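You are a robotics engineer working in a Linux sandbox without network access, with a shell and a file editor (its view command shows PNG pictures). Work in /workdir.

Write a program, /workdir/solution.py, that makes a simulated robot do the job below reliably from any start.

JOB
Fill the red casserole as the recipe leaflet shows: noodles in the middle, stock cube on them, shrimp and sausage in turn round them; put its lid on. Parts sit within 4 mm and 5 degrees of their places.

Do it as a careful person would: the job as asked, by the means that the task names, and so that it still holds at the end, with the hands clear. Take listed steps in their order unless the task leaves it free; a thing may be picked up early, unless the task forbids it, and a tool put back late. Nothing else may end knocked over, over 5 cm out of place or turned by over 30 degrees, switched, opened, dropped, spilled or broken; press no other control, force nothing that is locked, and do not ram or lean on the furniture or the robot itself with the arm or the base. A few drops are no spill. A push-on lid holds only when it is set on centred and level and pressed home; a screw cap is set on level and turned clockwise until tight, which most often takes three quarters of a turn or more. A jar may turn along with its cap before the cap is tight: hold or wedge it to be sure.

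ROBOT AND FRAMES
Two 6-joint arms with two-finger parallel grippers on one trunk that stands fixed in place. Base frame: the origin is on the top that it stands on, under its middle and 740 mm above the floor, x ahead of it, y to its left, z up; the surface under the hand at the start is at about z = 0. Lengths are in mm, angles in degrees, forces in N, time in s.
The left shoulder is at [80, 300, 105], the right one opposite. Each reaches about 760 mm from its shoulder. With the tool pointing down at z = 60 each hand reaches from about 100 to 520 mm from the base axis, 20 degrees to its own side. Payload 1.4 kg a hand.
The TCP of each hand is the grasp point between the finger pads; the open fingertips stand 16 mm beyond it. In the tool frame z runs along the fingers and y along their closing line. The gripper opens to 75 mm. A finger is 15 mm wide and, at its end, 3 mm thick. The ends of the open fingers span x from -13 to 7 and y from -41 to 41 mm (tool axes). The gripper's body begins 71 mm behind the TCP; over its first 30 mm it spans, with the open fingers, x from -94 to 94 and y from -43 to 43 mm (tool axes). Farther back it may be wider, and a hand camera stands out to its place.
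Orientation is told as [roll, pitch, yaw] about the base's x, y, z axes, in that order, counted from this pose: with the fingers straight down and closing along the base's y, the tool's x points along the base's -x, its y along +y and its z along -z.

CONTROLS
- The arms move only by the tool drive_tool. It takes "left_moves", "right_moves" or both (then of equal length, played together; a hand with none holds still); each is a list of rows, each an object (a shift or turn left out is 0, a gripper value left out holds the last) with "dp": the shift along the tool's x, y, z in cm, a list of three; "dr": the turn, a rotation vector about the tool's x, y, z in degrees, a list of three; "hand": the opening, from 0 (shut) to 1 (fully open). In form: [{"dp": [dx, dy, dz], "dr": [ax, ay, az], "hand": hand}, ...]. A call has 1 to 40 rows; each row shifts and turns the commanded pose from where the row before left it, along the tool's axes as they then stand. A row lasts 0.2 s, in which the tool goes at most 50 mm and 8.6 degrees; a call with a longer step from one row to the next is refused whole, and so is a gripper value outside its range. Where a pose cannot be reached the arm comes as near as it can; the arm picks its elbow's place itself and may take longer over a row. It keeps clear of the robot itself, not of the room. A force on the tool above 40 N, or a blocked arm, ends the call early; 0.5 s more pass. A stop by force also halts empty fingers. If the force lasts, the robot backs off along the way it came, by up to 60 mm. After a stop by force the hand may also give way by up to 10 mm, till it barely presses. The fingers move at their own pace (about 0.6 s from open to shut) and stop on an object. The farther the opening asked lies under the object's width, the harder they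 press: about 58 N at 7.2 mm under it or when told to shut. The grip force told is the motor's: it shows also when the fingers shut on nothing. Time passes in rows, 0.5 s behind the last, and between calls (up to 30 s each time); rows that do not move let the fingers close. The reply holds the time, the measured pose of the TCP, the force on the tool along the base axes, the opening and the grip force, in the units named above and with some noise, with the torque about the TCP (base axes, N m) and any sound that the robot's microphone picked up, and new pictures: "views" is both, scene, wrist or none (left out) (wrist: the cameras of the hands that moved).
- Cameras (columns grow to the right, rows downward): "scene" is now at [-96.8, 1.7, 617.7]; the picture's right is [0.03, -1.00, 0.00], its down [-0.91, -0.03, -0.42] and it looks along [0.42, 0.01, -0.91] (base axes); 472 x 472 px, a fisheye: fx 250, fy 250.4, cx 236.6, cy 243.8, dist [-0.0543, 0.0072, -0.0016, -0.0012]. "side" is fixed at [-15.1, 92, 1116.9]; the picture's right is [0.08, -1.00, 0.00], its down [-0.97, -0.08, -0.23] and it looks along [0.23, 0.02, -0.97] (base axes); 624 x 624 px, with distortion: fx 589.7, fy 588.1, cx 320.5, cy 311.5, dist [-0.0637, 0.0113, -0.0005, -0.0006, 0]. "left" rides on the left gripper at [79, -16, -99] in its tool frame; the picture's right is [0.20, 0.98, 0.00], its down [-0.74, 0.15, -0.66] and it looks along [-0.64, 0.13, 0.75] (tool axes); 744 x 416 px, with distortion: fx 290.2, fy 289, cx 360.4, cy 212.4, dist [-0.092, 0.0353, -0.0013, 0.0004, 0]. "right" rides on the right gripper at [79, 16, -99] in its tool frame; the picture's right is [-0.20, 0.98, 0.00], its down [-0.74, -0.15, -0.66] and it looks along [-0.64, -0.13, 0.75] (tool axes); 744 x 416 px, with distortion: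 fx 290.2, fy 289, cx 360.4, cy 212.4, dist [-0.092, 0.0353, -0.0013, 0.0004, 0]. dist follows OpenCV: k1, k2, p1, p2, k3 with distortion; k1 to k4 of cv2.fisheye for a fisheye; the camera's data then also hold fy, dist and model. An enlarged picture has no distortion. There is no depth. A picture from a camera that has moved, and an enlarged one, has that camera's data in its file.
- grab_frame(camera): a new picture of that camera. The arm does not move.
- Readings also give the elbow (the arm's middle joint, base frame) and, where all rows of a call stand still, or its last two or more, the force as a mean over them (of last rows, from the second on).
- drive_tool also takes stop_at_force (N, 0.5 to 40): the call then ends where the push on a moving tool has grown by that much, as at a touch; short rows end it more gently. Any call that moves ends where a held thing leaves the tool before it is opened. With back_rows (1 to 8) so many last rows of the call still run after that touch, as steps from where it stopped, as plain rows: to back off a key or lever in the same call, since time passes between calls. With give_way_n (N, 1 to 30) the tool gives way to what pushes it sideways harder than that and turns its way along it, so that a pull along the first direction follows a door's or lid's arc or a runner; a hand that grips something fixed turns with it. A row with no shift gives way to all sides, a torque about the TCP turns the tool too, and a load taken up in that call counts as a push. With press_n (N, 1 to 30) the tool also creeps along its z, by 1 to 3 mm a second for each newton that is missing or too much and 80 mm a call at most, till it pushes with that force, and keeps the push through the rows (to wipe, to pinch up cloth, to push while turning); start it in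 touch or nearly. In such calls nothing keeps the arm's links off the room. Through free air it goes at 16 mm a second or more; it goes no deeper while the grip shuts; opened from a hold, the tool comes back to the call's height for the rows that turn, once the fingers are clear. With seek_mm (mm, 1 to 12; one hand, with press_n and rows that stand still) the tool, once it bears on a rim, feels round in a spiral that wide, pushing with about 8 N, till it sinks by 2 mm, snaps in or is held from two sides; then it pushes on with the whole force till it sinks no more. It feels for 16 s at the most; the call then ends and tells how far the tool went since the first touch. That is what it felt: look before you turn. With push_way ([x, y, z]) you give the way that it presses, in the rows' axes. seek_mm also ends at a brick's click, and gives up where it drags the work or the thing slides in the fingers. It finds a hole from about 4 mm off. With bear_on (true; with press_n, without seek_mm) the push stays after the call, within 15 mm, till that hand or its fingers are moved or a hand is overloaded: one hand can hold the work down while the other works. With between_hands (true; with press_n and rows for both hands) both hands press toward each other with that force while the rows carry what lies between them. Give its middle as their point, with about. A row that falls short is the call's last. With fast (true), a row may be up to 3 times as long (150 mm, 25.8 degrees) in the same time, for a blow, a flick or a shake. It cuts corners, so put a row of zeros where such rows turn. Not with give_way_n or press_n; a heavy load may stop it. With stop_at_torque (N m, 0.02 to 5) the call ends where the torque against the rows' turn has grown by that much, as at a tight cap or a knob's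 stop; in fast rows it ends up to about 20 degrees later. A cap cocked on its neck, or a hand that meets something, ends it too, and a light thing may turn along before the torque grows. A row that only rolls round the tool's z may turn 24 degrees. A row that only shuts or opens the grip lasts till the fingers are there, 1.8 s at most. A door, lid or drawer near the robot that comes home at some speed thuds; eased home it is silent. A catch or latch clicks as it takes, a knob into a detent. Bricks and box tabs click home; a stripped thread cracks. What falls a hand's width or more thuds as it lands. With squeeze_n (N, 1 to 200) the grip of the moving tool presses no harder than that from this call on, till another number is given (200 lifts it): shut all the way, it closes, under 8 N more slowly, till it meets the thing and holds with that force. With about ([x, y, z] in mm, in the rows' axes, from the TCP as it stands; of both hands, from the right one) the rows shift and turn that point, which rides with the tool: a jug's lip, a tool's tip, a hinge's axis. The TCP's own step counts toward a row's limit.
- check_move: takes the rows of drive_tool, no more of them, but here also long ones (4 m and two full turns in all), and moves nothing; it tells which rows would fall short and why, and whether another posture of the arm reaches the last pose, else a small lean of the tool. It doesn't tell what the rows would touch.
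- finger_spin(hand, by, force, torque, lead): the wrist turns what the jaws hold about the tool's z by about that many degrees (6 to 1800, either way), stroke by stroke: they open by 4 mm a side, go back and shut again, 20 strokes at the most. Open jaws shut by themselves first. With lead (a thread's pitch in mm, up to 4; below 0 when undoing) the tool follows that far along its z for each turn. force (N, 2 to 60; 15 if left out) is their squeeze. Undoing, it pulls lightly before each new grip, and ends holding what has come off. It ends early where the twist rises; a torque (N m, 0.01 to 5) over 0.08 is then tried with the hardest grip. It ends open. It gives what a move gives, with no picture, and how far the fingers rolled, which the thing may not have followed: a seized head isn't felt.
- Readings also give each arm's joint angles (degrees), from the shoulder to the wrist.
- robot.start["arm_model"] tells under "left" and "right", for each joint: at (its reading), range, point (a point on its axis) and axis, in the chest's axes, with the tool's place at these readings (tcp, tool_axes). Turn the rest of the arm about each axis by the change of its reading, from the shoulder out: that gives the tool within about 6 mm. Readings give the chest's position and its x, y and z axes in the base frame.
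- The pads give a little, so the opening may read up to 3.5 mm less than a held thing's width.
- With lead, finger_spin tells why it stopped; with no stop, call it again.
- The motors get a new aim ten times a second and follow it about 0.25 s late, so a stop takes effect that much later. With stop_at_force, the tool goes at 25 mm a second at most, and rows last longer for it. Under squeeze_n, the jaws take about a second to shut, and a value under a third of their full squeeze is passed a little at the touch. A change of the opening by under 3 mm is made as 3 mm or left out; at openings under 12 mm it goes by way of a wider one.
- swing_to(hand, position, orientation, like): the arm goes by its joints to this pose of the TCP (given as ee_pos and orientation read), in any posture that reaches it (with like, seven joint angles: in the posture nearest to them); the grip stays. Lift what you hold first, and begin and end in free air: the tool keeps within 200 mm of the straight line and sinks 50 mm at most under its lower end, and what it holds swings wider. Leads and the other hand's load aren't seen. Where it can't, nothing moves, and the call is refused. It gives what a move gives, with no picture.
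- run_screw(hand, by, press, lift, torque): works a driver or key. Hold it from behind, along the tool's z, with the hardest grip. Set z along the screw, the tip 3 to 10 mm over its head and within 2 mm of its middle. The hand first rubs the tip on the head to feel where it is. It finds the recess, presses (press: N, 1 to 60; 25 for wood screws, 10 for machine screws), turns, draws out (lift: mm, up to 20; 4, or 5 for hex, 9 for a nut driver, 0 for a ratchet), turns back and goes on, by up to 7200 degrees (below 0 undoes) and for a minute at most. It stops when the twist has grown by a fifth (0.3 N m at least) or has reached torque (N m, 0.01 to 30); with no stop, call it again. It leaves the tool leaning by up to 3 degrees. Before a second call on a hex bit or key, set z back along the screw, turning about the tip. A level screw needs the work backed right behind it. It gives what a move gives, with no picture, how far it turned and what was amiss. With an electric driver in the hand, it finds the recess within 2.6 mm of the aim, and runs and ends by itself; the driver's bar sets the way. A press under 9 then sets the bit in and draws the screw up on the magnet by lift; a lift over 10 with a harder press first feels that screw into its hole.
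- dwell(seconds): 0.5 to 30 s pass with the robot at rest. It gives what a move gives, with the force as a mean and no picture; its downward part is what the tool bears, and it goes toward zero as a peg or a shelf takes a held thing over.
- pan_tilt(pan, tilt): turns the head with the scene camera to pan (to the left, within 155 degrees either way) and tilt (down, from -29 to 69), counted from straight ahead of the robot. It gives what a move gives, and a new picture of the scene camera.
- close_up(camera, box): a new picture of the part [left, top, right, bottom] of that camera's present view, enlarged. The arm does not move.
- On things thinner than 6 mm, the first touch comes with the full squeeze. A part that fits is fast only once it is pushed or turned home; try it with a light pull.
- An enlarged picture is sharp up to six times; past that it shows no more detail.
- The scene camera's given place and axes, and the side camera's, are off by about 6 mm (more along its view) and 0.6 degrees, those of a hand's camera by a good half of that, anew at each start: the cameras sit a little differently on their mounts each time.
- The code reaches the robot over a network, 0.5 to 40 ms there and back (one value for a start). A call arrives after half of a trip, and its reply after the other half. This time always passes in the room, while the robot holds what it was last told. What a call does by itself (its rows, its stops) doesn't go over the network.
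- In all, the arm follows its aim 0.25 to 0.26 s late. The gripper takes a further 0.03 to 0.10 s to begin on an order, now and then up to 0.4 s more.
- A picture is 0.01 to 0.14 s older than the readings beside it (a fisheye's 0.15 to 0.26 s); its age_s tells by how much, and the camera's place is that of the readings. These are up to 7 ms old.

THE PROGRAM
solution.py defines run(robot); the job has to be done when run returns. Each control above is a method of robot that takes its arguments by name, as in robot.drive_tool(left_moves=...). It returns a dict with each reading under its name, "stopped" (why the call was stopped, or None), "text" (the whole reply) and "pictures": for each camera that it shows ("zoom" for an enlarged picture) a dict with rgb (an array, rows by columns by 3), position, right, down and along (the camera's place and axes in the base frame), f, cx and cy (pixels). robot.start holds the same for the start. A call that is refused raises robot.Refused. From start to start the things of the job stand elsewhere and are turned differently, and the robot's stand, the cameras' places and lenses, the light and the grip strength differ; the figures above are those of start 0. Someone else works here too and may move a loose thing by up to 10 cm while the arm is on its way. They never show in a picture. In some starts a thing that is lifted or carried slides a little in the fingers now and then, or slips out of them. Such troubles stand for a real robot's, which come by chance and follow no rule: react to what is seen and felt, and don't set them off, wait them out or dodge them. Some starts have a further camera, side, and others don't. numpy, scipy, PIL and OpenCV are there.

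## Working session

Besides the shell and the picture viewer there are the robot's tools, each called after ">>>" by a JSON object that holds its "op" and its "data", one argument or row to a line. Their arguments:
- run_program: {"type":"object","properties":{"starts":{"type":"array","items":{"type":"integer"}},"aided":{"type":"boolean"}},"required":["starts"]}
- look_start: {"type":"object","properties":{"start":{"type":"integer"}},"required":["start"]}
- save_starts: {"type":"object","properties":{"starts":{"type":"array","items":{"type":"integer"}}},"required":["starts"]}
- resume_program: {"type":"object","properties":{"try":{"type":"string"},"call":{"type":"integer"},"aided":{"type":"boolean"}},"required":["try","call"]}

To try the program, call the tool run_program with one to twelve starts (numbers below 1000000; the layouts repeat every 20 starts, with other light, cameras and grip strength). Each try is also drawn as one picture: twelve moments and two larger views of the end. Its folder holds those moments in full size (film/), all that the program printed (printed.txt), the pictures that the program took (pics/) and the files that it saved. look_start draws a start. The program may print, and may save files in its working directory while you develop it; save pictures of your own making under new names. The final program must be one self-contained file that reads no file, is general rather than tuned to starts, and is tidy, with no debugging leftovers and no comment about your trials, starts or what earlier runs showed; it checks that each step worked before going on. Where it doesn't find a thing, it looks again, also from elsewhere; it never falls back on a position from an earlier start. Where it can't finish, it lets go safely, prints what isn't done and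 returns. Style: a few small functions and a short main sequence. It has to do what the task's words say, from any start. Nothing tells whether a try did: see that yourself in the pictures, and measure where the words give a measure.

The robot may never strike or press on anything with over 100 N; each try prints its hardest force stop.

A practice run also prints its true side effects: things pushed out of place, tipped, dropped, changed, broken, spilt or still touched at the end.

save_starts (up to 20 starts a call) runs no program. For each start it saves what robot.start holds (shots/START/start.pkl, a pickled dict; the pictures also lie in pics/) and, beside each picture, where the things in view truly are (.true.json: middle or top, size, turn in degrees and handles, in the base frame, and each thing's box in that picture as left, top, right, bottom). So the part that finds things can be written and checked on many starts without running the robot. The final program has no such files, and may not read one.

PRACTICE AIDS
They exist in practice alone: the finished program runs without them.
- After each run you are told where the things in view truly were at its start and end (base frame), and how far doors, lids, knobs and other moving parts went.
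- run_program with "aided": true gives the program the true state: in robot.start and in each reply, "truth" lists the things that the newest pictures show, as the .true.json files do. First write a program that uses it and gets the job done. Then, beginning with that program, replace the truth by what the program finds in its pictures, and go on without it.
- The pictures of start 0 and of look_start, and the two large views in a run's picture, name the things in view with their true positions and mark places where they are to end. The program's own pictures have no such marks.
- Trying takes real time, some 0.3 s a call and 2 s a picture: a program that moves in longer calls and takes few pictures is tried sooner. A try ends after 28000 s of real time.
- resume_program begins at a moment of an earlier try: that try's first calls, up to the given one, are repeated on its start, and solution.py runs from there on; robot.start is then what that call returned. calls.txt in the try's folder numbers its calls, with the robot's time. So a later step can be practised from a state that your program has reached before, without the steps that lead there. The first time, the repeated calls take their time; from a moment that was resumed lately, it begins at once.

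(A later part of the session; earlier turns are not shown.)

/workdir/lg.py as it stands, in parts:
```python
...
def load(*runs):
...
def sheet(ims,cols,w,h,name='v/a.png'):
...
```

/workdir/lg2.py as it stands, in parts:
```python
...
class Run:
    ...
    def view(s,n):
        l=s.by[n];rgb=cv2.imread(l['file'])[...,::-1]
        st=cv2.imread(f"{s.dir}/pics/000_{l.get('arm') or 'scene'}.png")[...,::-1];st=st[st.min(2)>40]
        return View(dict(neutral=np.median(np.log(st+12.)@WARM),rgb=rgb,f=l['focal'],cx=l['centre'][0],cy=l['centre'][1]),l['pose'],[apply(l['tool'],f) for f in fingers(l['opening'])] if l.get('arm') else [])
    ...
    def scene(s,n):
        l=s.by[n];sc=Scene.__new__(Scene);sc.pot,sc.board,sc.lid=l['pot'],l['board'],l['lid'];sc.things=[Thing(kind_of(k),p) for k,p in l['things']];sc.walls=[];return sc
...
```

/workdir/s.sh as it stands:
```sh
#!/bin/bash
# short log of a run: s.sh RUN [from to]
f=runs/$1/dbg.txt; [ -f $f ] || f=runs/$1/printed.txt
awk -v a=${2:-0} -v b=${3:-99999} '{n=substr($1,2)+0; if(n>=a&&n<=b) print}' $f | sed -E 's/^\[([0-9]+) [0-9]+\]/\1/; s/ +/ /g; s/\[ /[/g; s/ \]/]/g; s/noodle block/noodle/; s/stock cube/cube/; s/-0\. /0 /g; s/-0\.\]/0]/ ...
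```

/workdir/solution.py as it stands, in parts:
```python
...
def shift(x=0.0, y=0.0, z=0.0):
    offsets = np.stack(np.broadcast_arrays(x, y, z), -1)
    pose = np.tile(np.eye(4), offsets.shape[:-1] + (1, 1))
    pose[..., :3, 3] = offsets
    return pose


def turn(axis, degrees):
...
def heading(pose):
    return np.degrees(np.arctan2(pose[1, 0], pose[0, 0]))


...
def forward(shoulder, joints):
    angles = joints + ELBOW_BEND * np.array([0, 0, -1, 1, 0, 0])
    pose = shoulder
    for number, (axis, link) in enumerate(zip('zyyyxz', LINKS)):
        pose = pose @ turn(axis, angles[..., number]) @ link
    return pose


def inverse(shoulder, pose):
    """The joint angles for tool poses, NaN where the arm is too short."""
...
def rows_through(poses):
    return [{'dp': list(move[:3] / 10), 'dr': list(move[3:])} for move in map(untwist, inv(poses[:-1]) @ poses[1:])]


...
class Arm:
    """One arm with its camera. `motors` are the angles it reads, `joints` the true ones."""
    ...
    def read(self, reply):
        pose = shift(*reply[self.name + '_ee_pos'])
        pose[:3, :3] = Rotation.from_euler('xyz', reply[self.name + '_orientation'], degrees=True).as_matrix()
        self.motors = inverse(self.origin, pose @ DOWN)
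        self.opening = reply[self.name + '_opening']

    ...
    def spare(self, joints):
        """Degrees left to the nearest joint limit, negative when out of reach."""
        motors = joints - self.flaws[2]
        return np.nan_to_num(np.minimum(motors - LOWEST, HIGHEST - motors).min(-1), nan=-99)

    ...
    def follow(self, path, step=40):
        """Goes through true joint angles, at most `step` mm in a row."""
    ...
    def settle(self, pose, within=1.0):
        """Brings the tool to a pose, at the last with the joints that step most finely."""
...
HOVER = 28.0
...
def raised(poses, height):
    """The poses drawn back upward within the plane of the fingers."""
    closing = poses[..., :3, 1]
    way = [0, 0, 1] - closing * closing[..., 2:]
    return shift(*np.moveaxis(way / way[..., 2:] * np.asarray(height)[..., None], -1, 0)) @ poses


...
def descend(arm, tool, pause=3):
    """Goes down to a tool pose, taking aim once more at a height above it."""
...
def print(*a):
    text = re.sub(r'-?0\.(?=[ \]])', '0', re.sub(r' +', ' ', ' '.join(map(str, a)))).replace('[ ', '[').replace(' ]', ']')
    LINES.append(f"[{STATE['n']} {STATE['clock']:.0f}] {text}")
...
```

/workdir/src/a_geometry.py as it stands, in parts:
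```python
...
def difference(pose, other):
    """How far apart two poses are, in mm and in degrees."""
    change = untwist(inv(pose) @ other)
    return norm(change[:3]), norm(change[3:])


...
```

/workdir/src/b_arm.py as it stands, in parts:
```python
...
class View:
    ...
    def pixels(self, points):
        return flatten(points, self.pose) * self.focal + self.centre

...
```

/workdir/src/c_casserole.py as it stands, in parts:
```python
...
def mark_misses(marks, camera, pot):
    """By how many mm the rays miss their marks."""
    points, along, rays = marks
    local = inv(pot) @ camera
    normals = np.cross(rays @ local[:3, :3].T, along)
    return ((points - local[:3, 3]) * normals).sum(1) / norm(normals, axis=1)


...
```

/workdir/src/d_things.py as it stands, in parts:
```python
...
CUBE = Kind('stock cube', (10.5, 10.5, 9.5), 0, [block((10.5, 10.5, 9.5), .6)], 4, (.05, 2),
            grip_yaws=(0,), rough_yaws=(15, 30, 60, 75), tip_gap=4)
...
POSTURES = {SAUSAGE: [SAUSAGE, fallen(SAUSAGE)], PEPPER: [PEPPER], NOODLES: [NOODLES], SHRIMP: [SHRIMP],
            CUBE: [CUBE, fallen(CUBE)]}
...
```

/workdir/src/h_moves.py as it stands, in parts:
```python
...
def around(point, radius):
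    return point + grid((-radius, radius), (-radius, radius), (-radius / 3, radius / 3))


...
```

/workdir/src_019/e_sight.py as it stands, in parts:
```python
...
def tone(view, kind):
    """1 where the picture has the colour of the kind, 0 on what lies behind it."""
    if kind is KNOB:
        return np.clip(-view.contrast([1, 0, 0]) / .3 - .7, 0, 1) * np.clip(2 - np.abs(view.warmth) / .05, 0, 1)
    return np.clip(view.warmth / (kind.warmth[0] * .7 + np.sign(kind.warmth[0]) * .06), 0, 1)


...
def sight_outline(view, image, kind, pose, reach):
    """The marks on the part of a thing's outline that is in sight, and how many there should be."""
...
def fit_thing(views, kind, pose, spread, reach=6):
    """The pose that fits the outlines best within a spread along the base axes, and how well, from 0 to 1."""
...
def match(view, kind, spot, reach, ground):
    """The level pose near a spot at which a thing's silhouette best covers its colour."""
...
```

```bash
cd /workdir && cat > x_ctrl.py <<'E'


def finely(arm, joints, pose, which=(1, 3, 4, 5)):
    fine = np.eye(6)[list(which)]
    keep = [0, 1, 2, 3] if len(which) == 4 else [0, 1, 3]
    def miss(actual):
        return np.r_[(pose - actual)[:3, 3], heading(pose @ inv(actual))][keep]
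    for _ in range(3):
        now = miss(forward(arm.shoulder, joints))
        effects = np.array([now - miss(nudged) for nudged in forward(arm.shoulder, joints + fine)])
        joints = joints + np.linalg.solve(effects.T, now) @ fine
    return joints


def run(robot):
    import pickle
    data = []
    rng = np.random.default_rng(1)
    for arm in (Arm(robot, 'left'), Arm(robot, 'right')):
        trace = []
        drive = arm.drive
        def spy(rows, drive=drive, arm=arm, trace=trace, **k):
            drive(rows, **k); trace.append(arm.pose)
        arm.drive = spy
        for number in range(9):
            while True:
                reach, swing, tilt, roll = rng.uniform([200, -25, -10, -100], [470, 25, 35, 100])
                tool = shift(60, 300 * arm.side, 100) @ turn('z', swing) @ shift(reach) @ turn('y', 180 - tilt) @ turn('z', roll)
                if arm.spare(inverse(arm.shoulder, np.array([tool, raised(tool, 60)]))).min() > 5 and tool[0, 3] < 500: break
            for variant in 'ABC':
                top = raised(tool, HOVER)
                if variant == 'C':
                    top = forward(arm.shoulder, finely(arm, inverse(arm.shoulder, tool), top))
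                path = inverse(arm.shoulder, np.array([raised(top, h) for h in (45, 30, 15, 0)]))
                try:
                    arm.follow([path[0] + rng.uniform(-4, 4, 6) * [1, .3, .3, 1, 1, 1], path[0]])
                    arm.follow(path[1:], 14)
                    trace.clear()
                    if variant == 'A':
                        arm.settle(top, 2); n = len(trace); trace[:] = [arm.pose]
                        descend(arm, tool)
                    else:
                        for _ in range(4):
                            if norm((arm.pose - top)[:2, 3]) < 1.2: break
                            arm.follow([finely(arm, arm.joints, top, (3, 4, 5))], 12)
                        n = len(trace); trace[:] = [arm.pose]
                        for h in (16, 6) if variant == 'B' else ():
                            joints = inverse(arm.shoulder, raised(tool, h)); joints[0] = arm.joints[0]
                            arm.follow([finely(arm, joints, raised(tool, h))], 12)
                        for h in (16, 6) if variant == 'C' else ():
                            arm.follow([finely(arm, arm.joints, raised(tool, h))], 12)
                        for h, within in ((2.5, 2), (0, 1)):
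                            for _ in range(6):
                                goal = raised(tool, h)
                                if norm(np.r_[(goal - arm.pose)[:3, 3], heading(goal @ inv(arm.pose))] * [1, 1, .7, .7]) < within: break
                                arm.follow([finely(arm, arm.joints, goal)], 12)
                    data.append((variant, reach, tilt, roll, n, tool, np.array(trace)))
                except Trouble as trouble:
                    print(trouble)
        arm.follow([arm.parked])
    pickle.dump(data, open('ctrl.pkl', 'wb'))
E
cat src/[a-i]_*.py x_ctrl.py > solution.py
```

```text
(no output)
```

>>> {"op": "run_program", "data": {
  "starts": [2,7]
}}

```text
start 2: the program ran to its end; ended at 551 s after 416 calls; force stops 0; side effects: none; picture: runs/025_start2/film.png
truly, at the start (base frame, mm): red casserole middle [371.0, 150.0, 34.0], turned -90.0 degrees; boiled shrimp middle [260.0, -5.0, 16.0], turned -146.0 degrees; smoked sausage chunk middle [240.0, -59.0, 23.0], turned -89.0 degrees; boiled shrimp middle [412.0, -147.0, 16.0], turned 133.0 degrees; smoked sausage chunk middle [324.0, -165.0, 23.0], turned -40.0 degrees; boiled shrimp middle [324.0, -31.0, 16.0], turned 90.0 degrees; smoked sausage chunk middle [664.0, -184.0, 14.0], turned -123.0 degrees; boiled shrimp middle [326.0, -106.0, 16.0], turned 170.0 degrees; smoked sausage chunk middle [614.0, -68.0, 14.0], turned 61.0 degrees; half noodle block middle [404.0, -58.0, 21.0], turned -3.0 degrees; half noodle block middle [486.0, -58.0, 21.0], turned 3.0 degrees; stock cube middle [481.0, -189.0, 19.0], turned 160.0 degrees; casserole lid middle [382.0, 401.0, 29.0], turned -89.0 degrees; green pepper square middle [377.0, -316.0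, 11.0], turned -81.0 degrees; green pepper square middle [377.0, -254.0, 11.0], turned -90.0 degrees; small wooden board middle [376.0, -285.0, 3.0], turned -90.0 degrees
truly, at the end (base frame, mm): red casserole middle [371.0, 150.0, 34.0], turned -90.0 degrees; boiled shrimp middle [260.0, -5.0, 16.0], turned -146.0 degrees; smoked sausage chunk middle [240.0, -59.0, 23.0], turned -89.0 degrees; boiled shrimp middle [412.0, -147.0, 16.0], turned 133.0 degrees; smoked sausage chunk middle [324.0, -165.0, 23.0], turned -40.0 degrees; boiled shrimp middle [324.0, -31.0, 16.0], turned 90.0 degrees; smoked sausage chunk middle [664.0, -184.0, 14.0], turned -123.0 degrees; boiled shrimp middle [326.0, -106.0, 16.0], turned 170.0 degrees; smoked sausage chunk middle [614.0, -68.0, 14.0], turned 61.0 degrees; half noodle block middle [404.0, -58.0, 21.0], turned -3.0 degrees; half noodle block middle [486.0, -58.0, 21.0], turned 3.0 degrees; stock cube middle [481.0, -189.0, 19.0], turned 160.0 degrees; casserole lid middle [382.0, 401.0, 29.0], turned -89.0 degrees; sausage round middle [253.0, -316.0, 17.0], turned -90.0 degrees; skewer stand middle [331.0, -450.0, 78.0], turned -90.0 degrees; green pepper square middle [315.0, -316.0, 11.0], turned -99.0 degrees

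start 7: the program ran to its end; ended at 565 s after 440 calls; force stops 0; side effects: none; picture: runs/025_start7/film.png
truly, at the start (base frame, mm): red casserole middle [375.0, 137.0, 34.0], turned -91.0 degrees; boiled shrimp middle [267.0, -33.0, 16.0], turned -70.0 degrees; smoked sausage chunk middle [269.0, -149.0, 23.0], turned 92.0 degrees; boiled shrimp middle [405.0, -198.0, 14.0], turned -104.0 degrees; smoked sausage chunk middle [209.0, -192.0, 17.0], turned -158.0 degrees; boiled shrimp middle [324.0, -31.0, 16.0], turned 90.0 degrees; smoked sausage chunk middle [460.0, -139.0, 23.0], turned 100.0 degrees; boiled shrimp middle [340.0, -95.0, 16.0], turned -117.0 degrees; smoked sausage chunk middle [580.0, -155.0, 14.0], turned -38.0 degrees; half noodle block middle [404.0, -58.0, 21.0], turned -3.0 degrees; half noodle block middle [486.0, -58.0, 21.0], turned 3.0 degrees; stock cube middle [451.0, -191.0, 19.0], turned 45.0 degrees; casserole lid middle [378.0, 401.0, 29.0], turned -94.0 degrees; green pepper square middle [377.0, -316.0, 11.0], turned -81.0 degrees; green pepper square middle [377.0, -254.0, 11.0], turned -90.0 degrees; small wooden board middle [376.0, -285.0, 3.0], turned -90.0 degrees
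truly, at the end (base frame, mm): red casserole middle [375.0, 137.0, 34.0], turned -91.0 degrees; boiled shrimp middle [267.0, -33.0, 16.0], turned -70.0 degrees; smoked sausage chunk middle [269.0, -149.0, 23.0], turned 92.0 degrees; boiled shrimp middle [405.0, -198.0, 14.0], turned -104.0 degrees; smoked sausage chunk middle [209.0, -192.0, 17.0], turned -158.0 degrees; boiled shrimp middle [324.0, -31.0, 16.0], turned 90.0 degrees; smoked sausage chunk middle [460.0, -139.0, 23.0], turned 100.0 degrees; boiled shrimp middle [340.0, -95.0, 16.0], turned -117.0 degrees; smoked sausage chunk middle [580.0, -155.0, 14.0], turned -38.0 degrees; half noodle block middle [404.0, -58.0, 21.0], turned -3.0 degrees; half noodle block middle [486.0, -58.0, 21.0], turned 3.0 degrees; stock cube middle [451.0, -191.0, 19.0], turned 45.0 degrees; casserole lid middle [378.0, 401.0, 29.0], turned -94.0 degrees; sausage round middle [253.0, -316.0, 17.0], turned -90.0 degrees; skewer stand middle [331.0, -450.0, 78.0], turned -90.0 degrees; cayenne jar middle [251.0, 575.0, 40.0], turned -90.0 degrees
```

```bash
cd /workdir && cat > t51.py <<'E'
from lg import *
D=sum((pickle.load(open(f'runs/{r}/ctrl.pkl','rb')) for r in sys.argv[1:]),[])
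for v in sorted({d[0] for d in D}):
    R=[]
    for var,reach,tilt,roll,n,tool,tr in D:
        if var==v:
            lat=norm((tr-tool)[:,:2,3],axis=1);z=(tr-tool)[:,2,3]
            R.append((lat[0],lat[1:].max(),lat[-1],abs(z[-1]),-z.min(),difference(tr[-1],tool)[1],abs(heading(tr[-1]@inv(tool))),n,len(tr)-1))
    R=np.array(R);print(v,len(R),'hoverlat maxlat endlat endz under orient yaw ncalls dcalls');print(np.percentile(R,[50,85,100],axis=0))
E
python3 t51.py 025_start2 025_start7
```

```text
A 36 hoverlat maxlat endlat endz under orient yaw ncalls dcalls
[[ 6.   2.6  0.6  0.5  0.6  0.7  0.1  0.   3.5]
 [ 7.7  3.4  0.9  0.9  1.7  1.   0.2  1.   5.8]
 [13.4  4.7  1.7 11.5  4.5  1.4  0.3  6.  13. ]]
B 36 hoverlat maxlat endlat endz under orient yaw ncalls dcalls
[[ 5.   3.4  0.4  0.6  0.3  1.5  0.1  1.   4. ]
 [ 7.1  4.6  0.7  1.1  1.6  2.   0.2  2.   6.8]
 [12.2  9.5  3.1  6.4  4.2  2.9  0.5  4.  14. ]]
C 36 hoverlat maxlat endlat endz under orient yaw ncalls dcalls
[[ 5.4  3.3  0.5  0.6  0.6  0.5  0.1  1.   4. ]
 [ 7.5  4.8  0.6  1.   1.6  0.7  0.2  3.   7. ]
 [11.7  7.2  5.6  7.   3.7  2.5  0.3  4.  14. ]]
```

```bash
cd /workdir && sed -i 's|lat=norm((tr-tool)\[:,:2,3\],axis=1);z=(tr-tool)\[:,2,3\]|z=(tr-tool)[:,2,3];lat=np.array([norm((t-raised(tool,h))[:2,3]) for t,h in zip(tr,z)]);(abs(z[-1])>3 or lat.max()>4) and print(var,round(reach),round(tilt),round(roll),tool[:3,3].round(),z,lat)|' t51.py; python3 t51.py 025_start2 025_start7
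```

```text
A 367 8 89 [ 419. -380.  100.] [27.6 10.9 10.5 11.9 12.  11.9 11.8 11.8 11.6 11.6 11.6 11.5 11.5 11.5] [1.4 1.3 1.3 0.5 0.2 0.1 0.1 0.2 0.2 0.2 0.2 0.2 0.2 0.3]
A 276 24 -75 [ 325. -223.  100.] [22.9  3.8  7.9 -0.7  5.   0.1  6.4  0.1 -1.3  1.6 -1.8  2.1 -0.2 -0.6] [4.2 3.9 4.9 4.9 2.1 3.5 3.5 2.2 1.4 1.9 2.1 1.  1.5 1.5]
A 456 19 -44 [ 479. -121.  100.] [28.5  9.3 -4.5  0.9] [0.4 1.4 4.1 0.5]
A 36 hoverlat maxlat endlat endz under orient yaw ncalls dcalls
[[ 1.2  2.1  0.5  0.5  0.6  0.7  0.1  0.   3.5]
 [ 1.6  3.   0.9  0.9  1.7  1.   0.2  1.   5.8]
 [ 4.2  4.9  1.5 11.5  4.5  1.4  0.3  6.  13. ]]
B 367 8 89 [ 419. -380.  100.] [15.4 17.7 10.2  9.9  9.7  9.2  8.7  7.7  7.4  7.   6.8  6.7  6.6  6.5  6.4] [2.1 1.4 0.9 0.7 0.8 0.9 1.3 1.5 2.3 2.6 2.2 2.3 2.2 2.2 2.3]
B 276 24 -75 [ 325. -223.  100.] [23.3 12.9  4.   1.4 -0.8] [2.5 4.4 2.  0.2 0.1]
B 36 hoverlat maxlat endlat endz under orient yaw ncalls dcalls
[[ 0.8  1.8  0.4  0.6  0.3  1.5  0.1  1.   4. ]
 [ 1.2  2.5  0.7  1.1  1.6  2.   0.2  2.   6.8]
 [ 2.5  4.4  2.3  6.4  4.2  2.9  0.5  4.  14. ]]
C 431 29 -6 [470. 434. 100.] [29.4 14.6  6.   3.1  0.3  0.3 -0.7] [0.5 4.1 0.4 1.5 1.1 1.  0.2]
C 367 8 89 [ 419. -380.  100.] [17.9 14.7 11.5 11.2 10.6  9.4  8.7  8.5  8.   7.   6.5  6.9  6.9  7.   7. ] [2.9 2.1 3.1 1.9 2.5 3.3 3.6 3.6 4.2 4.6 4.8 4.6 4.6 4.6 4.6]
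C 36 hoverlat maxlat endlat endz under orient yaw ncalls dcalls
[[ 0.8  1.6  0.5  0.6  0.6  0.5  0.1  1.   4. ]
 [ 1.2  2.4  0.7  1.   1.6  0.7  0.2  3.   7. ]
 [ 2.9  4.8  4.6  7.   3.7  2.5  0.3  4.  14. ]]
```

```bash
cd /workdir && grep -h "STOP" runs/021_*/printed.txt | sed -E 's/^\[[0-9 ]+\] STOP //; s/ +/ /g' | awk '{k=$0; gsub(/-?[0-9.]+/,"N",k); k=substr(k,1,110); if(!(k in c)) ex[k]=$0; c[k]++} END{for(k in c) print c[k], substr(ex[k],1,290)}' | sort -rn | head -14
```

```text
7 stopped in row 4 (right hand): the held thing left the tool; the commanded pose is now the measured one [] [ 64.1 -17.1 119. 70.9 42.8 82.3] [ 65.2 -13.4 132.9 55. 41.9 84.2]
4 stopped in row 11 (left hand): the held thing left the tool; the commanded pose is now the measured one [] [-52.5 7.3 109.5 12.7 -16. -32. ] [-59.3 16.1 93.4 36.9 -6.5 -52.3]
4 None ['right hand out of reach, approached as far as the arm can: row 12 (row 12: joint 4 at its end (1 is at the shoulder); short by 6.0 mm and 1.0 degrees)'] [ 85.9 -2.8 108.3 84.1 2.3 -9.8] [ 85.4 2.7 111.2 86.4 1.7 -10.4]
3 None ["right hand out of reach, approached as far as the arm can: row 2 (row 2: the arm would meet the robot's body; short by 3.0 mm and 1.0 degrees)"] [ 85.6 1.1 127.4 73. 2.4 -9.9] [ 85.7 2.5 126.2 70.8 0.6 -10.4]
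2 stopped in row 1 (left hand): the force on the tool passed its limit at 40 N (the readings are from after the stop); the commanded pose is now the measured one [] [-34.1 0.8 110.9 59.6 0.6 -0.9] [-34.5 -1.8 108.8 62.7 -1.3 -1.8]
1 stopped in row 5 (right hand): the held thing left the tool; the commanded pose is now the measured one [] [59.1 50.5 31.1 64.5 32.9 45.6] [61.8 55.2 46.5 50.7 32.2 46.2]
1 stopped in row 16 (right hand): the force on the tool passed its limit at 40 N (the readings are from after the stop); the commanded pose is now the measured one [] [ 2.1 49.8 45. 77.4 -29.6 73.9] [ -0.4 43.2 47.7 79.2 -26.1 67.3]
1 None ["right hand out of reach, approached as far as the arm can: row 1 (row 1: the arm can't take that pose from this posture; short by 0.0 mm and 3.0 degre"] [ 17.6 15.5 112.4 58.9 -7.9 51.2] [ 17.9 17.1 111.5 61.5 -9.4 50.3]
1 None ["left hand out of reach, approached as far as the arm can: row 11 (row 11: the arm would meet the robot's body; short by 7.0 mm and 0.0 degrees)"] [-77.7 4.9 119.5 38.9 -28. -54.2] [-77.9 3.4 116.9 42.5 -29.6 -54.2]
1 None ["left hand out of reach, approached as far as the arm can: row 1 (row 1: the arm can't take that pose from this posture; short by 0.0 mm and 4.0 degree"] [-48.4 -5.3 135.1 52.5 1.3 -56.4] [-48.4 -6.5 134.7 50.5 0.3 -55.5]
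```

```bash
cd /workdir && cat > x_ctrl.py <<'E'


def run(robot):
    np.set_printoptions(precision=1, suppress=True)
    arm = Arm(robot, 'right')
    def go(aim, tag, n=None):
        aim = np.array(aim, float)
        n = n or int(np.abs(aim - arm.aim).sum() / 4) + 1
        rows = rows_through(forward(arm.origin, arm.aim + (aim - arm.aim) * np.linspace(0, 1, n + 1)[:, None]))
        r = robot.drive_tool(right_moves=rows + [{}] * 0)
        arm.read(r); arm.aim = aim
        print(tag, 'lead', arm.aim - arm.motors, [x[:230] for x in r['text'].split('\n') if 'short' in x or 'commanded' in x])
    go([0, 10, 80, 75, 0, 0], 'start')
    for j4 in (84, 86, 87, 88, 92, 92):
        go([0, 10, 80, j4, 0, 0], f'J4 {j4}')
    go([0, 10, 80, 75, 0, 0], 'back')
    go([0, 10, 80, 76, 0, 0], 'up1')
    go([0, 10, 80, 80, 0, 0], 'up')
    go([60, -5, 110, 75, 0, 0], 'swing')
    for j3 in (125, 135, 145, 145):
        go([80, -5, j3, 185 - j3, 0, 0], f'J3 {j3}')
    go([60, -5, 110, 75, 0, 0], 'back')
    go([0, 10, 80, 80, 0, 0], 'home')
    r = robot.dwell(seconds=.5)
    try:
        r = robot.swing_to(hand='right', position=r['right_ee_pos'], orientation=r['right_orientation'], like=r['right_joint angles'])
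        m = arm.motors; arm.read(r); print('swung', arm.motors - m, r['text'][:200]); arm.aim = m
    except robot.Refused as e:
        print('refused', e)
    go(arm.aim + 4, 'plus'); go(arm.aim - 8, 'minus')
E
cat src/[a-i]_*.py x_ctrl.py > solution.py
```

```text
(no output)
```

>>> {"op": "run_program", "data": {
  "starts": [2],
  "aided": true
}}

```text
start 2: the program ran to its end; ended at 41 s after 21 calls; force stops 1, the hardest at 47 N; side effects: none; picture: runs/026_start2/film.png
truly, at the start (base frame, mm): red casserole middle [371.0, 150.0, 34.0], turned -90.0 degrees; boiled shrimp middle [260.0, -5.0, 16.0], turned -146.0 degrees; smoked sausage chunk middle [240.0, -59.0, 23.0], turned -89.0 degrees; boiled shrimp middle [412.0, -147.0, 16.0], turned 133.0 degrees; smoked sausage chunk middle [324.0, -165.0, 23.0], turned -40.0 degrees; boiled shrimp middle [324.0, -31.0, 16.0], turned 90.0 degrees; smoked sausage chunk middle [664.0, -184.0, 14.0], turned -123.0 degrees; boiled shrimp middle [326.0, -106.0, 16.0], turned 170.0 degrees; smoked sausage chunk middle [614.0, -68.0, 14.0], turned 61.0 degrees; half noodle block middle [404.0, -58.0, 21.0], turned -3.0 degrees; half noodle block middle [486.0, -58.0, 21.0], turned 3.0 degrees; stock cube middle [481.0, -189.0, 19.0], turned 160.0 degrees; casserole lid middle [382.0, 401.0, 29.0], turned -89.0 degrees; green pepper square middle [377.0, -316.0, 11.0], turned -81.0 degrees; green pepper square middle [377.0, -254.0, 11.0], turned -90.0 degrees; small wooden board middle [376.0, -285.0, 3.0], turned -90.0 degrees
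truly, at the end (base frame, mm): red casserole middle [371.0, 150.0, 34.0], turned -90.0 degrees; boiled shrimp middle [260.0, -5.0, 16.0], turned -146.0 degrees; smoked sausage chunk middle [240.0, -59.0, 23.0], turned -89.0 degrees; boiled shrimp middle [412.0, -147.0, 16.0], turned 133.0 degrees; smoked sausage chunk middle [324.0, -165.0, 23.0], turned -40.0 degrees; boiled shrimp middle [324.0, -31.0, 16.0], turned 90.0 degrees; smoked sausage chunk middle [664.0, -184.0, 14.0], turned -123.0 degrees; boiled shrimp middle [326.0, -106.0, 16.0], turned 170.0 degrees; smoked sausage chunk middle [614.0, -68.0, 14.0], turned 61.0 degrees; half noodle block middle [404.0, -58.0, 21.0], turned -3.0 degrees; half noodle block middle [486.0, -58.0, 21.0], turned 3.0 degrees; stock cube middle [481.0, -189.0, 19.0], turned 160.0 degrees; casserole lid middle [382.0, 401.0, 29.0], turned -89.0 degrees; green pepper square middle [377.0, -254.0, 11.0], turned -90.0 degrees; green pepper square middle [377.0, -316.0, 11.0], turned -81.0 degrees; sausage round middle [315.0, -254.0, 17.0], turned -81.0 degrees
start lead [-0.4 -1.7  1.2 -1.7  1.  -1. ] []
J4 84 lead [-0.4 -1.6  1.   1.4  0.8 -0.8] []
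J4 86 lead [-0.4 -1.6  1.   1.1  0.7 -0.8] []
J4 87 lead [-0.4 -1.5  0.9  1.1  0.8 -0.7] []
J4 88 lead [-0.4 -1.4  0.7  1.5  0.8 -0.8] []
J4 92 lead [-0.4 -1.4  0.7  5.5  0.8 -0.8] ['right hand out of reach, approached as far as the arm can: row 1 (row 1: joint 4 at its end (1 is at the shoulder); short by 8.0 mm and 2.0 degrees)']
J4 92 lead [-0.4 -1.3  0.6  5.4  0.8 -0.8] []
back lead [-0.3 -1.1 -0.1  2.7  0.8 -0.6] []
up1 lead [-0.3 -1.  -0.4  4.3  0.8 -0.6] []
up lead [-0.3 -1.  -0.3  6.5  0.8 -0.6] []
swing lead [ 2.1 -1.9 -2.1  4.4 -2.6  0.8] []
J3 125 lead [ 3.9 -2.2 -2.   4.4 -3.   2.5] []
J3 135 lead [ 3.9 -0.9  1.5  0.7 -2.8  3.7] []
J3 145 lead [ 4.8  1.3 10.3 -7.8 -1.5  4.9] ["right hand out of reach, approached as far as the arm can: row 5 (row 5: the arm would meet the robot's body; short by 4.0 mm and 0.0 degrees)", 'stopped in row 5 (right hand): the force on the tool passed its limit at 47 N (the readings are from after the stop); the commanded pose is now the measured one']
J3 145 lead [ 4.8  1.3 10.3 -7.9 -1.5  4.8] []
back lead [ 0.5 -3.4 12.6 -5.  -1.5  1.8] []
home lead [-9.1 -2.7 12.4 -6.7  0.1 -1.8] ['right hand out of reach, approached as far as the arm can: row 26 (row 26: joint 4 at its end (1 is at the shoulder); short by 12.0 mm and 2.0 degrees)']
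swung [ 0.1 -0.  -0.1  0.   0.1 -0. ] clock: 36.2
left_ee_pos: [398.7, 291.7, 120.0]
left_orientation: [-1.1, 0.0, 0.3]
left_force: [-0.4, -0.5, 1.0]
left_torque: [0.02, 0.01, 0.02]
left_opening: 75.0
left_finger_force: 0.1
left_joint ang
plus lead [2.1 3.3 1.4 3.9 2.6 2.6] ['right hand out of reach, approached as far as the arm can: row 5 (row 5: joint 4 at its end (1 is at the shoulder); short by 4.0 mm and 2.0 degrees)']
minus lead [ 2.2  1.9 -3.   2.2  2.2  0.4] []
```

```bash
cd /workdir && cat > x_ctrl.py <<'E'


def run(robot):
    np.set_printoptions(precision=1, suppress=True)
    arm = Arm(robot, 'right')
    S = {}
    def go(aim, tag, n=None):
        aim = np.array(aim, float)
        n = n or int(np.abs(aim - arm.aim).sum() / 4) + 1
        rows = rows_through(forward(arm.origin, arm.aim + (aim - arm.aim) * np.linspace(0, 1, n + 1)[:, None]))
        S['r'] = r = robot.drive_tool(right_moves=rows)
        arm.read(r); arm.aim = aim
        print(tag, 'lead', arm.aim - arm.motors, [x[58:170] for x in r['text'].split('\n') if 'short' in x or 'commanded' in x])
    def sync():
        r = S['r']; m = arm.motors
        try:
            q = robot.swing_to(hand='right', position=r['right_ee_pos'], orientation=r['right_orientation'], like=r['right_joint angles'])
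            arm.read(q); print('swung', arm.motors - m, round(q['clock'] - r['clock'], 1), q['stopped'], q['text'].split('\n')[-1][:150]); arm.aim = m
        except robot.Refused as e:
            print('refused', e); arm.aim = m
    def check():
        home = np.array([0, 0, 80, 75, 0, 0.])
        go(home, 'home'); go(home + 4, 'plus'); go(home - 4, 'minus')
    check()
    go([0, 0, 80, 95, 0, 0], 'J4'); sync(); check()
    go([60, -10, 100, 80, 0, 0], 'swing')
    go([88, -10, 112, 80, 0, 0], 'body'); sync()
    go([88, -22, 128, 78, 0, 0], 'body2'); sync()
    go([60, -10, 100, 80, 0, 0], 'swing'); check()
    go(inverse(arm.origin, shift(200, -330, 70) @ turn('y', 180)), 'low'); sync(); go(arm.aim + [0, -10, 0, 0, 0, 0], 'up'); check()
    r = robot.drive_tool(right_moves=[{'hand': .3}]); S['r'] = r; sync(); print(arm.opening)
E
cat src/[a-i]_*.py x_ctrl.py > solution.py
```

```text
(no output)
```

>>> {"op": "run_program", "data": {
  "starts": [4],
  "aided": true
}}

```text
start 4: the program ran to its end; ended at 64 s after 25 calls; force stops 0; side effects: none; picture: runs/027_start4/film.png
truly, at the start (base frame, mm): red casserole middle [371.0, 50.0, 34.0], turned -90.0 degrees; boiled shrimp middle [214.0, -110.0, 12.0], turned 120.0 degrees; smoked sausage chunk middle [269.0, -274.0, 23.0], turned 86.0 degrees; boiled shrimp middle [213.0, -189.0, 12.0], turned -2.0 degrees; smoked sausage chunk middle [355.0, -265.0, 23.0], turned -160.0 degrees; boiled shrimp middle [324.0, -131.0, 16.0], turned 90.0 degrees; smoked sausage chunk middle [310.0, -194.0, 23.0], turned -1.0 degrees; boiled shrimp middle [597.0, -211.0, 7.0], turned -117.0 degrees; smoked sausage chunk middle [667.0, -259.0, 14.0], turned -6.0 degrees; half noodle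 block middle [396.0, -173.0, 21.0], turned 7.0 degrees; half noodle block middle [486.0, -158.0, 21.0], turned 3.0 degrees; stock cube middle [613.0, -272.0, 10.0], turned 11.0 degrees; casserole lid middle [407.0, 297.0, 29.0], turned -87.0 degrees; green pepper square middle [377.0, -354.0, 11.0], turned -90.0 degrees; sausage round middle [315.0, -354.0, 17.0], turned -81.0 degrees; small wooden board middle [376.0, -385.0, 3.0], turned -90.0 degrees
truly, at the end (base frame, mm): red casserole middle [371.0, 50.0, 34.0], turned -90.0 degrees; boiled shrimp middle [214.0, -110.0, 12.0], turned 120.0 degrees; smoked sausage chunk middle [269.0, -274.0, 23.0], turned 86.0 degrees; boiled shrimp middle [213.0, -189.0, 12.0], turned -2.0 degrees; smoked sausage chunk middle [355.0, -265.0, 23.0], turned -160.0 degrees; boiled shrimp middle [324.0, -131.0, 16.0], turned 90.0 degrees; smoked sausage chunk middle [310.0, -194.0, 23.0], turned -1.0 degrees; boiled shrimp middle [597.0, -211.0, 7.0], turned -117.0 degrees; smoked sausage chunk middle [667.0, -259.0, 14.0], turned -6.0 degrees; half noodle block middle [396.0, -173.0, 21.0], turned 7.0 degrees; half noodle block middle [486.0, -158.0, 21.0], turned 3.0 degrees; stock cube middle [613.0, -272.0, 10.0], turned 11.0 degrees; casserole lid middle [407.0, 297.0, 29.0], turned -87.0 degrees; pepper jar middle [331.0, 475.0, 40.0], turned -65.0 degrees; green pepper square middle [377.0, -354.0, 11.0], turned -90.0 degrees; sausage round middle [315.0, -354.0, 17.0], turned -81.0 degrees
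home lead [-0.3 -1.3  1.1 -1.6  0.7 -0.8] []
plus lead [0.6 1.  0.9 1.4 1.1 1.1] []
minus lead [-0.6 -1.4 -1.  -1.5 -1.2 -1.1] []
J4 lead [1.6 2.1 1.8 8.6 2.  2.1] [' row 9 (row 9: joint 4 at its end (1 is at the shoulder); short by 4.0 mm and 1.0 degrees)']
swung [-0.1 -0.  -0.   0.1 -0.2 -0.1] 0.7 None head pan, tilt: [20.2, 40.9]
home lead [ 0.5  1.   1.  -1.8  1.   1. ] []
plus lead [0.5 1.  0.9 1.4 1.  1. ] []
minus lead [-0.4 -1.3 -1.1 -1.5 -1.  -0.9] []
swing lead [ 0.3 -1.3  1.1  1.2  0.8  0.9] []
body lead [ 0.5 -1.1  1.   0.7  0.7  0.5] []
swung [-0.1  0.1  0.  -0.1 -0.1 -0.1] 0.7 None head pan, tilt: [20.2, 40.9]
body2 lead [ 0.1 -0.9  0.8 -1.   0.7  0.1] []
swung [-0.1 -0.  -0.   0.2 -0.1 -0.1] 0.7 None head pan, tilt: [20.2, 40.9]
swing lead [-0.3  1.1 -1.5  1.2  0.6  0.6] []
home lead [-0.4  0.7 -0.8 -1.6  0.1  0.8] []
plus lead [0.6 1.1 0.8 1.3 1.  1. ] []
minus lead [-0.7 -1.4 -1.  -1.6 -1.3 -1. ] []
low lead [-0.2 -0.9  0.8 -1.4  0.8 -0.5] []
swung [ 0.1 -0.1  0.  -0.  -0.   0.1] 0.7 None head pan, tilt: [20.2, 40.9]
up lead [-0.1 -0.7  0.2 -0.   0.1 -0. ] []
home lead [ 0.6  1.2 -1.4  1.4  0.9  1. ] []
plus lead [0.5 0.9 1.  1.2 1.  1.1] []
minus lead [-0.6 -1.3 -1.1 -1.4 -1.2 -0.9] []
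swung [ 0.   0.1 -0.2 -0.1 -0.3 -0.1] 0.7 None head pan, tilt: [20.2, 40.9]
22.9
```

```bash
cd /workdir && python3 - <<'E'
import json,glob
for s in range(40):
    T={}
    for f in glob.glob(f'shots/{s}/pics/*.true.json'):
        d=json.load(open(f))
        for t in (d if isinstance(d,list) else d.get('things',d)):
            if t['name'] in('stock cube','half noodle block','boiled shrimp','smoked sausage chunk'): T[t['name'],tuple(t['centre'])]=t
    if T and s<20: print(s,'cube',[(t['centre'],t['tilt']) for t in T.values() if 'cube' in t['name']],[(t['name'][:2],t['tilt'],int(t['centre'][2])) for t in T.values() if t['tilt'] and 'cube' not in t['name']])
E
```

```text
0 cube [([365.0, -204.0, 11.0], 90)] [('sm', 90, 17)]
1 cube [([482.0, -177.0, 10.0], 0)] []
2 cube [([481.0, -189.0, 19.0], 0)] []
3 cube [([480.0, -270.0, 10.0], 0)] [('bo', 31, 14)]
4 cube [([613.0, -272.0, 10.0], 0)] [('bo', 26, 12), ('bo', 20, 12)]
5 cube [([479.0, -195.0, 14.0], 19)] [('sm', 25, 18)]
6 cube [([523.0, -347.0, 19.0], 0)] []
7 cube [([451.0, -191.0, 19.0], 0)] [('bo', 39, 14), ('sm', 17, 17)]
8 cube [([217.0, -192.0, 19.0], 0)] [('sm', 23, 18)]
9 cube [([650.0, 8.0, 10.0], 0)] []
10 cube [([592.0, -340.0, 10.0], 0)] []
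11 cube [([569.0, -229.0, 10.0], 0)] [('bo', 22, 11), ('sm', 69, 19)]
12 cube [([600.0, -104.0, 10.0], 0)] [('sm', 27, 18)]
13 cube [([510.0, -90.0, 10.0], 0)] []
14 cube [([561.0, -211.0, 10.0], 0)] [('bo', 24, 11), ('sm', 25, 18)]
15 cube [([337.0, -204.0, 19.0], 0)] []
16 cube [([575.0, -124.0, 10.0], 0)] [('bo', 31, 14), ('sm', 28, 18), ('sm', 37, 18)]
17 cube [([591.0, -184.0, 10.0], 0)] [('sm', 71, 19)]
18 cube [([424.0, -239.0, 19.0], 0)] [('sm', 90, 17), ('bo', 45, 13)]
19 cube [([397.0, -180.0, 19.0], 0)] [('sm', 90, 17), ('sm', 71, 19)]
```

```bash
cd /workdir && cat > t52.py <<'E'
from lg2 import *
ims=[]
for name in ('021_start0','021_start1','019_start0','019_start2'):
    R=Run(name)
    k=0
    for l in R.log:
        if l.get('arm') and l.get('at') is not None and ('size_up' in l['by'] or l['by'][-1]=='reach_for' or l['by'][-2:-1]==['reach_for']):
            T=[t for t in l['truth'] or [] if t['name']=='stock cube' and norm((R.Tr@shift(*t['centre']))[:2,3]-l['at'][:2])<14]
            if T and k<4:
                k+=1;v=R.view(l['n']);px=v.pixels(around(l['at'],22));lo=np.clip(px.min(0),0,None).astype(int);hi=px.max(0).astype(int)
                ims.append((f"{name[:3]}.{name[-1]} {l['n']} t{T[0]['tilt']}",v.rgb[lo[1]:hi[1],lo[0]:hi[0]]))
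sheet(ims[:12],6,220,220)
E
python3 t52.py
```

```text
(no output)
```

View /workdir/v/a.png

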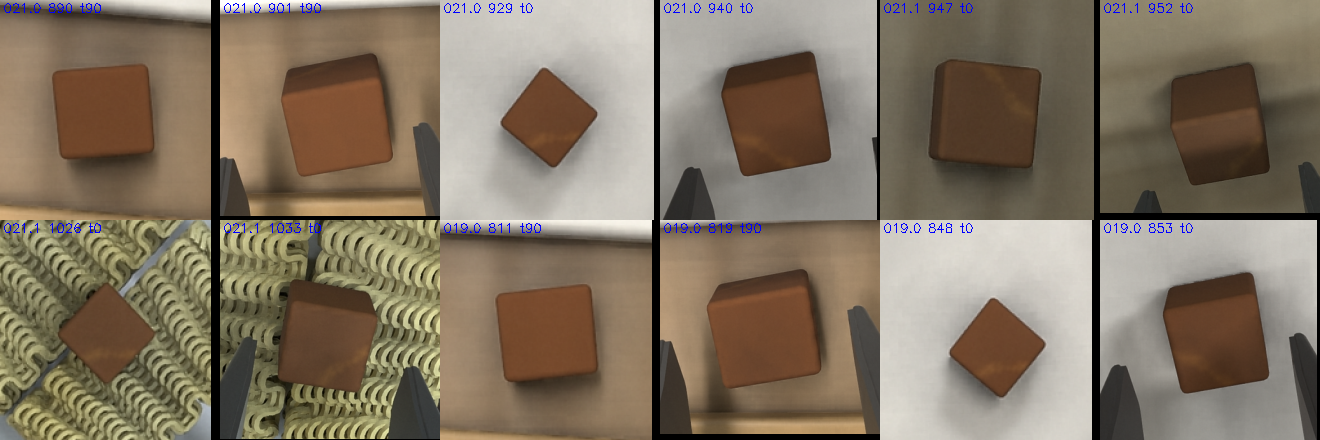

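```bash
cd /workdir && cat > t53.py <<'E'
from lg2 import *
LY=POSTURES[CUBE][1]
def tight(v,kind,pose):
    pose,q=fit_thing([v],kind,pose,[6,6,5,.5,.5,15],4)
    m,n=sight_outline(v,tone(v,kind),kind,pose,2.5);e=mark_misses(m,v.pose,pose)
    return round(q,2),round(np.exp(-(e/.35)**2).sum()/n,2)
for name in ('021_start0','021_start1','019_start0','019_start2','019_start1','020_start1','018_start1'):
    try: R=Run(name)
    except Exception: continue
    for l in R.log:
        if l.get('arm') and l.get('at') is not None and ('size_up' in l['by'] or 'reach_for' in l['by'][-2:]):
            T=[t for t in l['truth'] or [] if t['name']=='stock cube' and norm((R.Tr@shift(*t['centre']))[:2,3]-l['at'][:2])<14]
            if T:
                v=R.view(l['n']);sc=R.scene(l['n']);p=match(v,CUBE,l['at'],16,sc.ground);p,_=fit_thing([v],CUBE,p,[6,6,.5,.2,.2,15])
                ob=np.degrees(np.arccos((v.pose-p)[2,3]/norm((v.pose-p)[:3,3])))
                r=[tight(v,CUBE,p)]+[tight(v,LY,shift(z=1)@p@turn('z',a)) for a in (0,90)]
                print(name,l['n'],'top' if 'size_up' in l['by'] else 'near',round(ob),'tilt',T[0]['tilt'],*[tuple(map(float,x)) for x in r])
E
python3 t53.py
```

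```text
021_start0 890 top 1 tilt 90 (0.85, 0.19) (0.59, 0.02) (0.98, 0.83)
021_start0 901 near 19 tilt 90 (0.89, 0.36) (0.56, 0.27) (0.99, 0.9)
021_start0 929 top 2 tilt 0 (0.99, 0.85) (0.86, 0.43) (0.85, 0.39)
021_start0 940 near 19 tilt 0 (0.99, 0.92) (0.94, 0.59) (0.76, 0.26)
021_start0 982 top 4 tilt 0 (0.99, 0.83) (0.84, 0.39) (0.89, 0.45)
021_start0 993 near 21 tilt 0 (0.98, 0.87) (0.85, 0.49) (0.96, 0.77)
021_start0 1042 top 0 tilt 90 (0.74, 0.42) (0.65, 0.29) (0.96, 0.68)
021_start0 1047 near 21 tilt 90 (0.9, 0.42) (0.59, 0.24) (0.99, 0.89)
021_start0 1082 top 2 tilt 180 (0.99, 0.84) (0.87, 0.44) (0.83, 0.4)
021_start0 1089 near 21 tilt 180 (0.99, 0.94) (0.96, 0.65) (0.75, 0.27)
021_start0 1133 top 0 tilt 180 (0.96, 0.63) (0.87, 0.26) (0.86, 0.21)
021_start0 1138 near 21 tilt 180 (0.99, 0.93) (0.77, 0.26) (0.95, 0.6)
021_start0 1144 near 31 tilt 180 (0.96, 0.78) (0.96, 0.74) (0.7, 0.33)
021_start0 1150 near 21 tilt 180 (0.97, 0.84) (0.93, 0.58) (0.77, 0.29)
021_start0 1183 top 3 tilt 90 (0.86, 0.14) (0.99, 0.86) (0.62, 0.02)
021_start0 1194 near 22 tilt 90 (0.92, 0.45) (0.99, 0.92) (0.61, 0.31)
021_start0 1221 top 3 tilt 0 (0.98, 0.81) (0.88, 0.44) (0.83, 0.38)
021_start0 1227 near 22 tilt 0 (0.99, 0.91) (0.96, 0.67) (0.75, 0.27)
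021_start0 1312 top 23 tilt 0 (0.2, 0.1) (0.19, 0.09) (0.2, 0.11)
021_start0 1319 near 42 tilt 0 (0.35, 0.14) (0.34, 0.12) (0.37, 0.15)
021_start1 947 top 9 tilt 0 (0.98, 0.83) (0.9, 0.5) (0.79, 0.3)
021_start1 952 near 40 tilt 0 (0.98, 0.87) (0.97, 0.8) (0.73, 0.39)
021_start1 1026 top 1 tilt 0 (0.96, 0.63) (0.9, 0.31) (0.84, 0.16)
021_start1 1033 near 22 tilt 0 (0.99, 0.88) (0.95, 0.65) (0.75, 0.26)
021_start1 1072 top 1 tilt 90 (0.87, 0.16) (0.99, 0.84) (0.62, 0.03)
021_start1 1077 near 53 tilt 90 (0.99, 0.89) (1.0, 0.95) (0.78, 0.5)
021_start1 1107 top 1 tilt 180 (0.99, 0.85) (0.85, 0.44) (0.84, 0.46)
021_start1 1113 near 40 tilt 180 (0.99, 0.94) (0.99, 0.87) (0.73, 0.39)
019_start0 811 top 1 tilt 90 (0.86, 0.2) (0.6, 0.03) (0.99, 0.83)
019_start0 819 near 15 tilt 90 (0.88, 0.31) (0.57, 0.25) (0.99, 0.95)
019_start0 848 top 1 tilt 0 (0.99, 0.84) (0.87, 0.43) (0.84, 0.38)
019_start0 853 near 20 tilt 0 (0.98, 0.89) (0.95, 0.66) (0.74, 0.28)
019_start2 944 top 2 tilt 0 (0.98, 0.81) (0.81, 0.43) (0.82, 0.43)
019_start2 950 near 54 tilt 0 (0.97, 0.84) (0.76, 0.48) (0.96, 0.77)
```

```bash
cd /workdir && ./s.sh 021_start2 520 600 | grep -v ring | cut -c1-200; python3 - <<'E'
import json,glob
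seen={}
for f in glob.glob('shots/2/pics/*.true.json'):
    d=json.load(open(f))
    for t in (d if isinstance(d,list) else d.get('things',d)):
        if t['size'][2]>45: seen[t['name'],tuple(t['centre'])]=t
for t in seen.values(): print(t['name'],t['centre'],t['size'],t['yaw'])
E
```

```text
520 move sausage [679 -179 14] right 21 -> [412 225 19] 0.0
523 size sausage [-2.2 -2.4 0] 0.94
530 hover sausage False [0.5 0.9 -0.2 8.1 32 3.9] tilt 33.0 q 0.69 cost 23 tool 41.0
530 Looking again: the sausage is out of reach
547 no0.37 no0.61 sh0.49 sh0.39 sh0.54 sh0.34 sa0.29 sa0.17
548 move sausage [630 -65 14] right 34 -> [412 225 19] 0.0
551 size sausage [-0.4 -0.6 0] 0.95
558 hover sausage False [-0.5 2 -0.6 10.9 0.3 0.8] tilt 11.0 q 0.6 cost 30 tool 41.0
566 hover sausage False [-0.4 0.5 1.2 0.6 1.8 -1.5] tilt 12.0 q 0.64 cost 32 tool 34.0
578 hover sausage False [-0.2 -1.3 1.9 -11.6 -1.8 4.8] tilt 0.0 q 0.75 cost 33 tool 40.0
592 grip 33.1 of 33.4 left [-9.2 1.7 -5.4 -0.3 -1.2 -0.3]
593 STOP stopped in row 17 (right hand): the held thing left the tool; the commanded pose is now the measured one [] [13.7 61 22.8 54.9 -30.9 -18.4] [14.5 57.2 32.4 49.3 
593 Looking again: the right arm was stopped: stopped in row 17 (right hand): the held thing left the tool; the commanded pose is now the measured one
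red casserole [371.0, 150.0, 34.0] [225.0, 303.0, 68.0] -90.0
casserole lid [382.0, 401.0, 29.0] [226.0, 226.0, 58.0] -89.0
```

View /workdir/shots/2/pics/000_side.png

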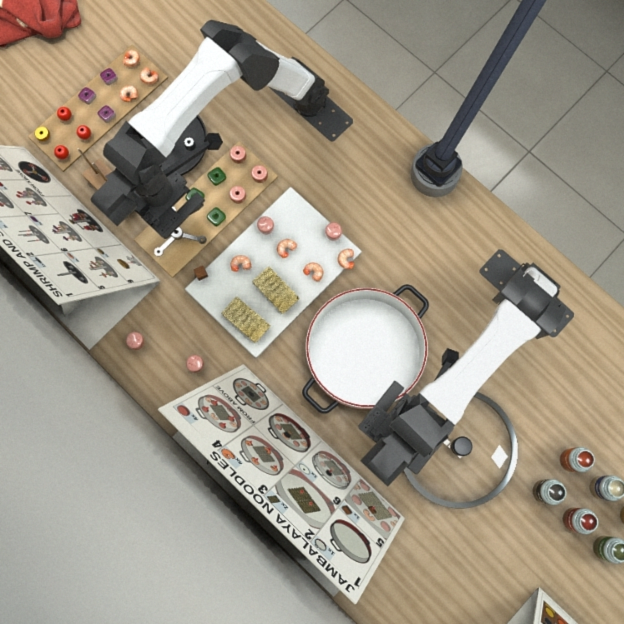

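```bash
cd /workdir && cat > t54.py <<'E'
from lg import *
np.set_printoptions(precision=2)
A=[];B=[]
for s in (2,7,12,13):
    L=pickle.load(open(f'runs/024_start{s}/log.pkl','rb'));C={c[0]:c for c in pickle.load(open(f'runs/024_start{s}/calls.pkl','rb'))[0]}
    for l in L:
        if l.get('arm'):
            j=C[l['n']][4][l['arm']+'_joint angles'] or C[l['n']-1][4][l['arm']+'_joint angles']
            if j: A.append(l['motors']);B.append(j)
A,B=np.array(A),np.array(B);print(len(A),A[:3],B[:3],B[:,2].std())
b=np.delete(B,2,1)
for k in range(6):
    p=np.polyfit(b[:,k],A[:,k],1);print(k,p,(A[:,k]-np.polyval(p,b[:,k])).std().round(3))
D=[]
for s in range(40):
    try: st=pickle.load(open(f'shots/{s}/start.pkl','rb'))
    except: continue
    class R: start=st
    for n in('left','right'):
        a=Arm(R,n);D.append(np.r_[a.motors,np.delete(st[n+'_joint angles'],2)])
D=np.array(D);print((D[:,:6]-D[:,6:]).mean(0),(D[:,:6]-D[:,6:]).std(0),(D[:,:6]+D[:,6:]).mean(0),(D[:,:6]+D[:,6:]).std(0))
E
python3 t54.py
```

```text
171 [[-32.28 -30.1  115.69  81.76  -4.23 -69.61]
 [-27.31  -1.39 109.66  46.25  -0.11 -62.39]
 [ 13.56 -27.83 124.18  79.76  22.81 -49.94]] [[ 32.1 -30.    0.  115.6  81.7  94.2  69.4]
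 [ 27.2  -1.3   0.  109.6  46.2  90.1  62.4]
 [-13.5 -27.8   0.  124.1  79.7  67.2  50.1]] 0.0
0 [  0.93 -34.15] 35.823
1 [ 1.   -0.03] 0.216
2 [ 1.   -0.13] 0.356
3 [1.   0.05] 0.197
4 [-0.11 10.39] 12.994
5 [-0.39  4.77] 55.716
[ -0.61   0.01  -0.03   0.02 -88.85  -1.01] [0.63 0.05 0.06 0.06 1.16 1.04] [  0.57  50.39 149.96 159.99  88.88   0.82] [0.6  0.73 2.84 2.62 1.13 1.18]
```

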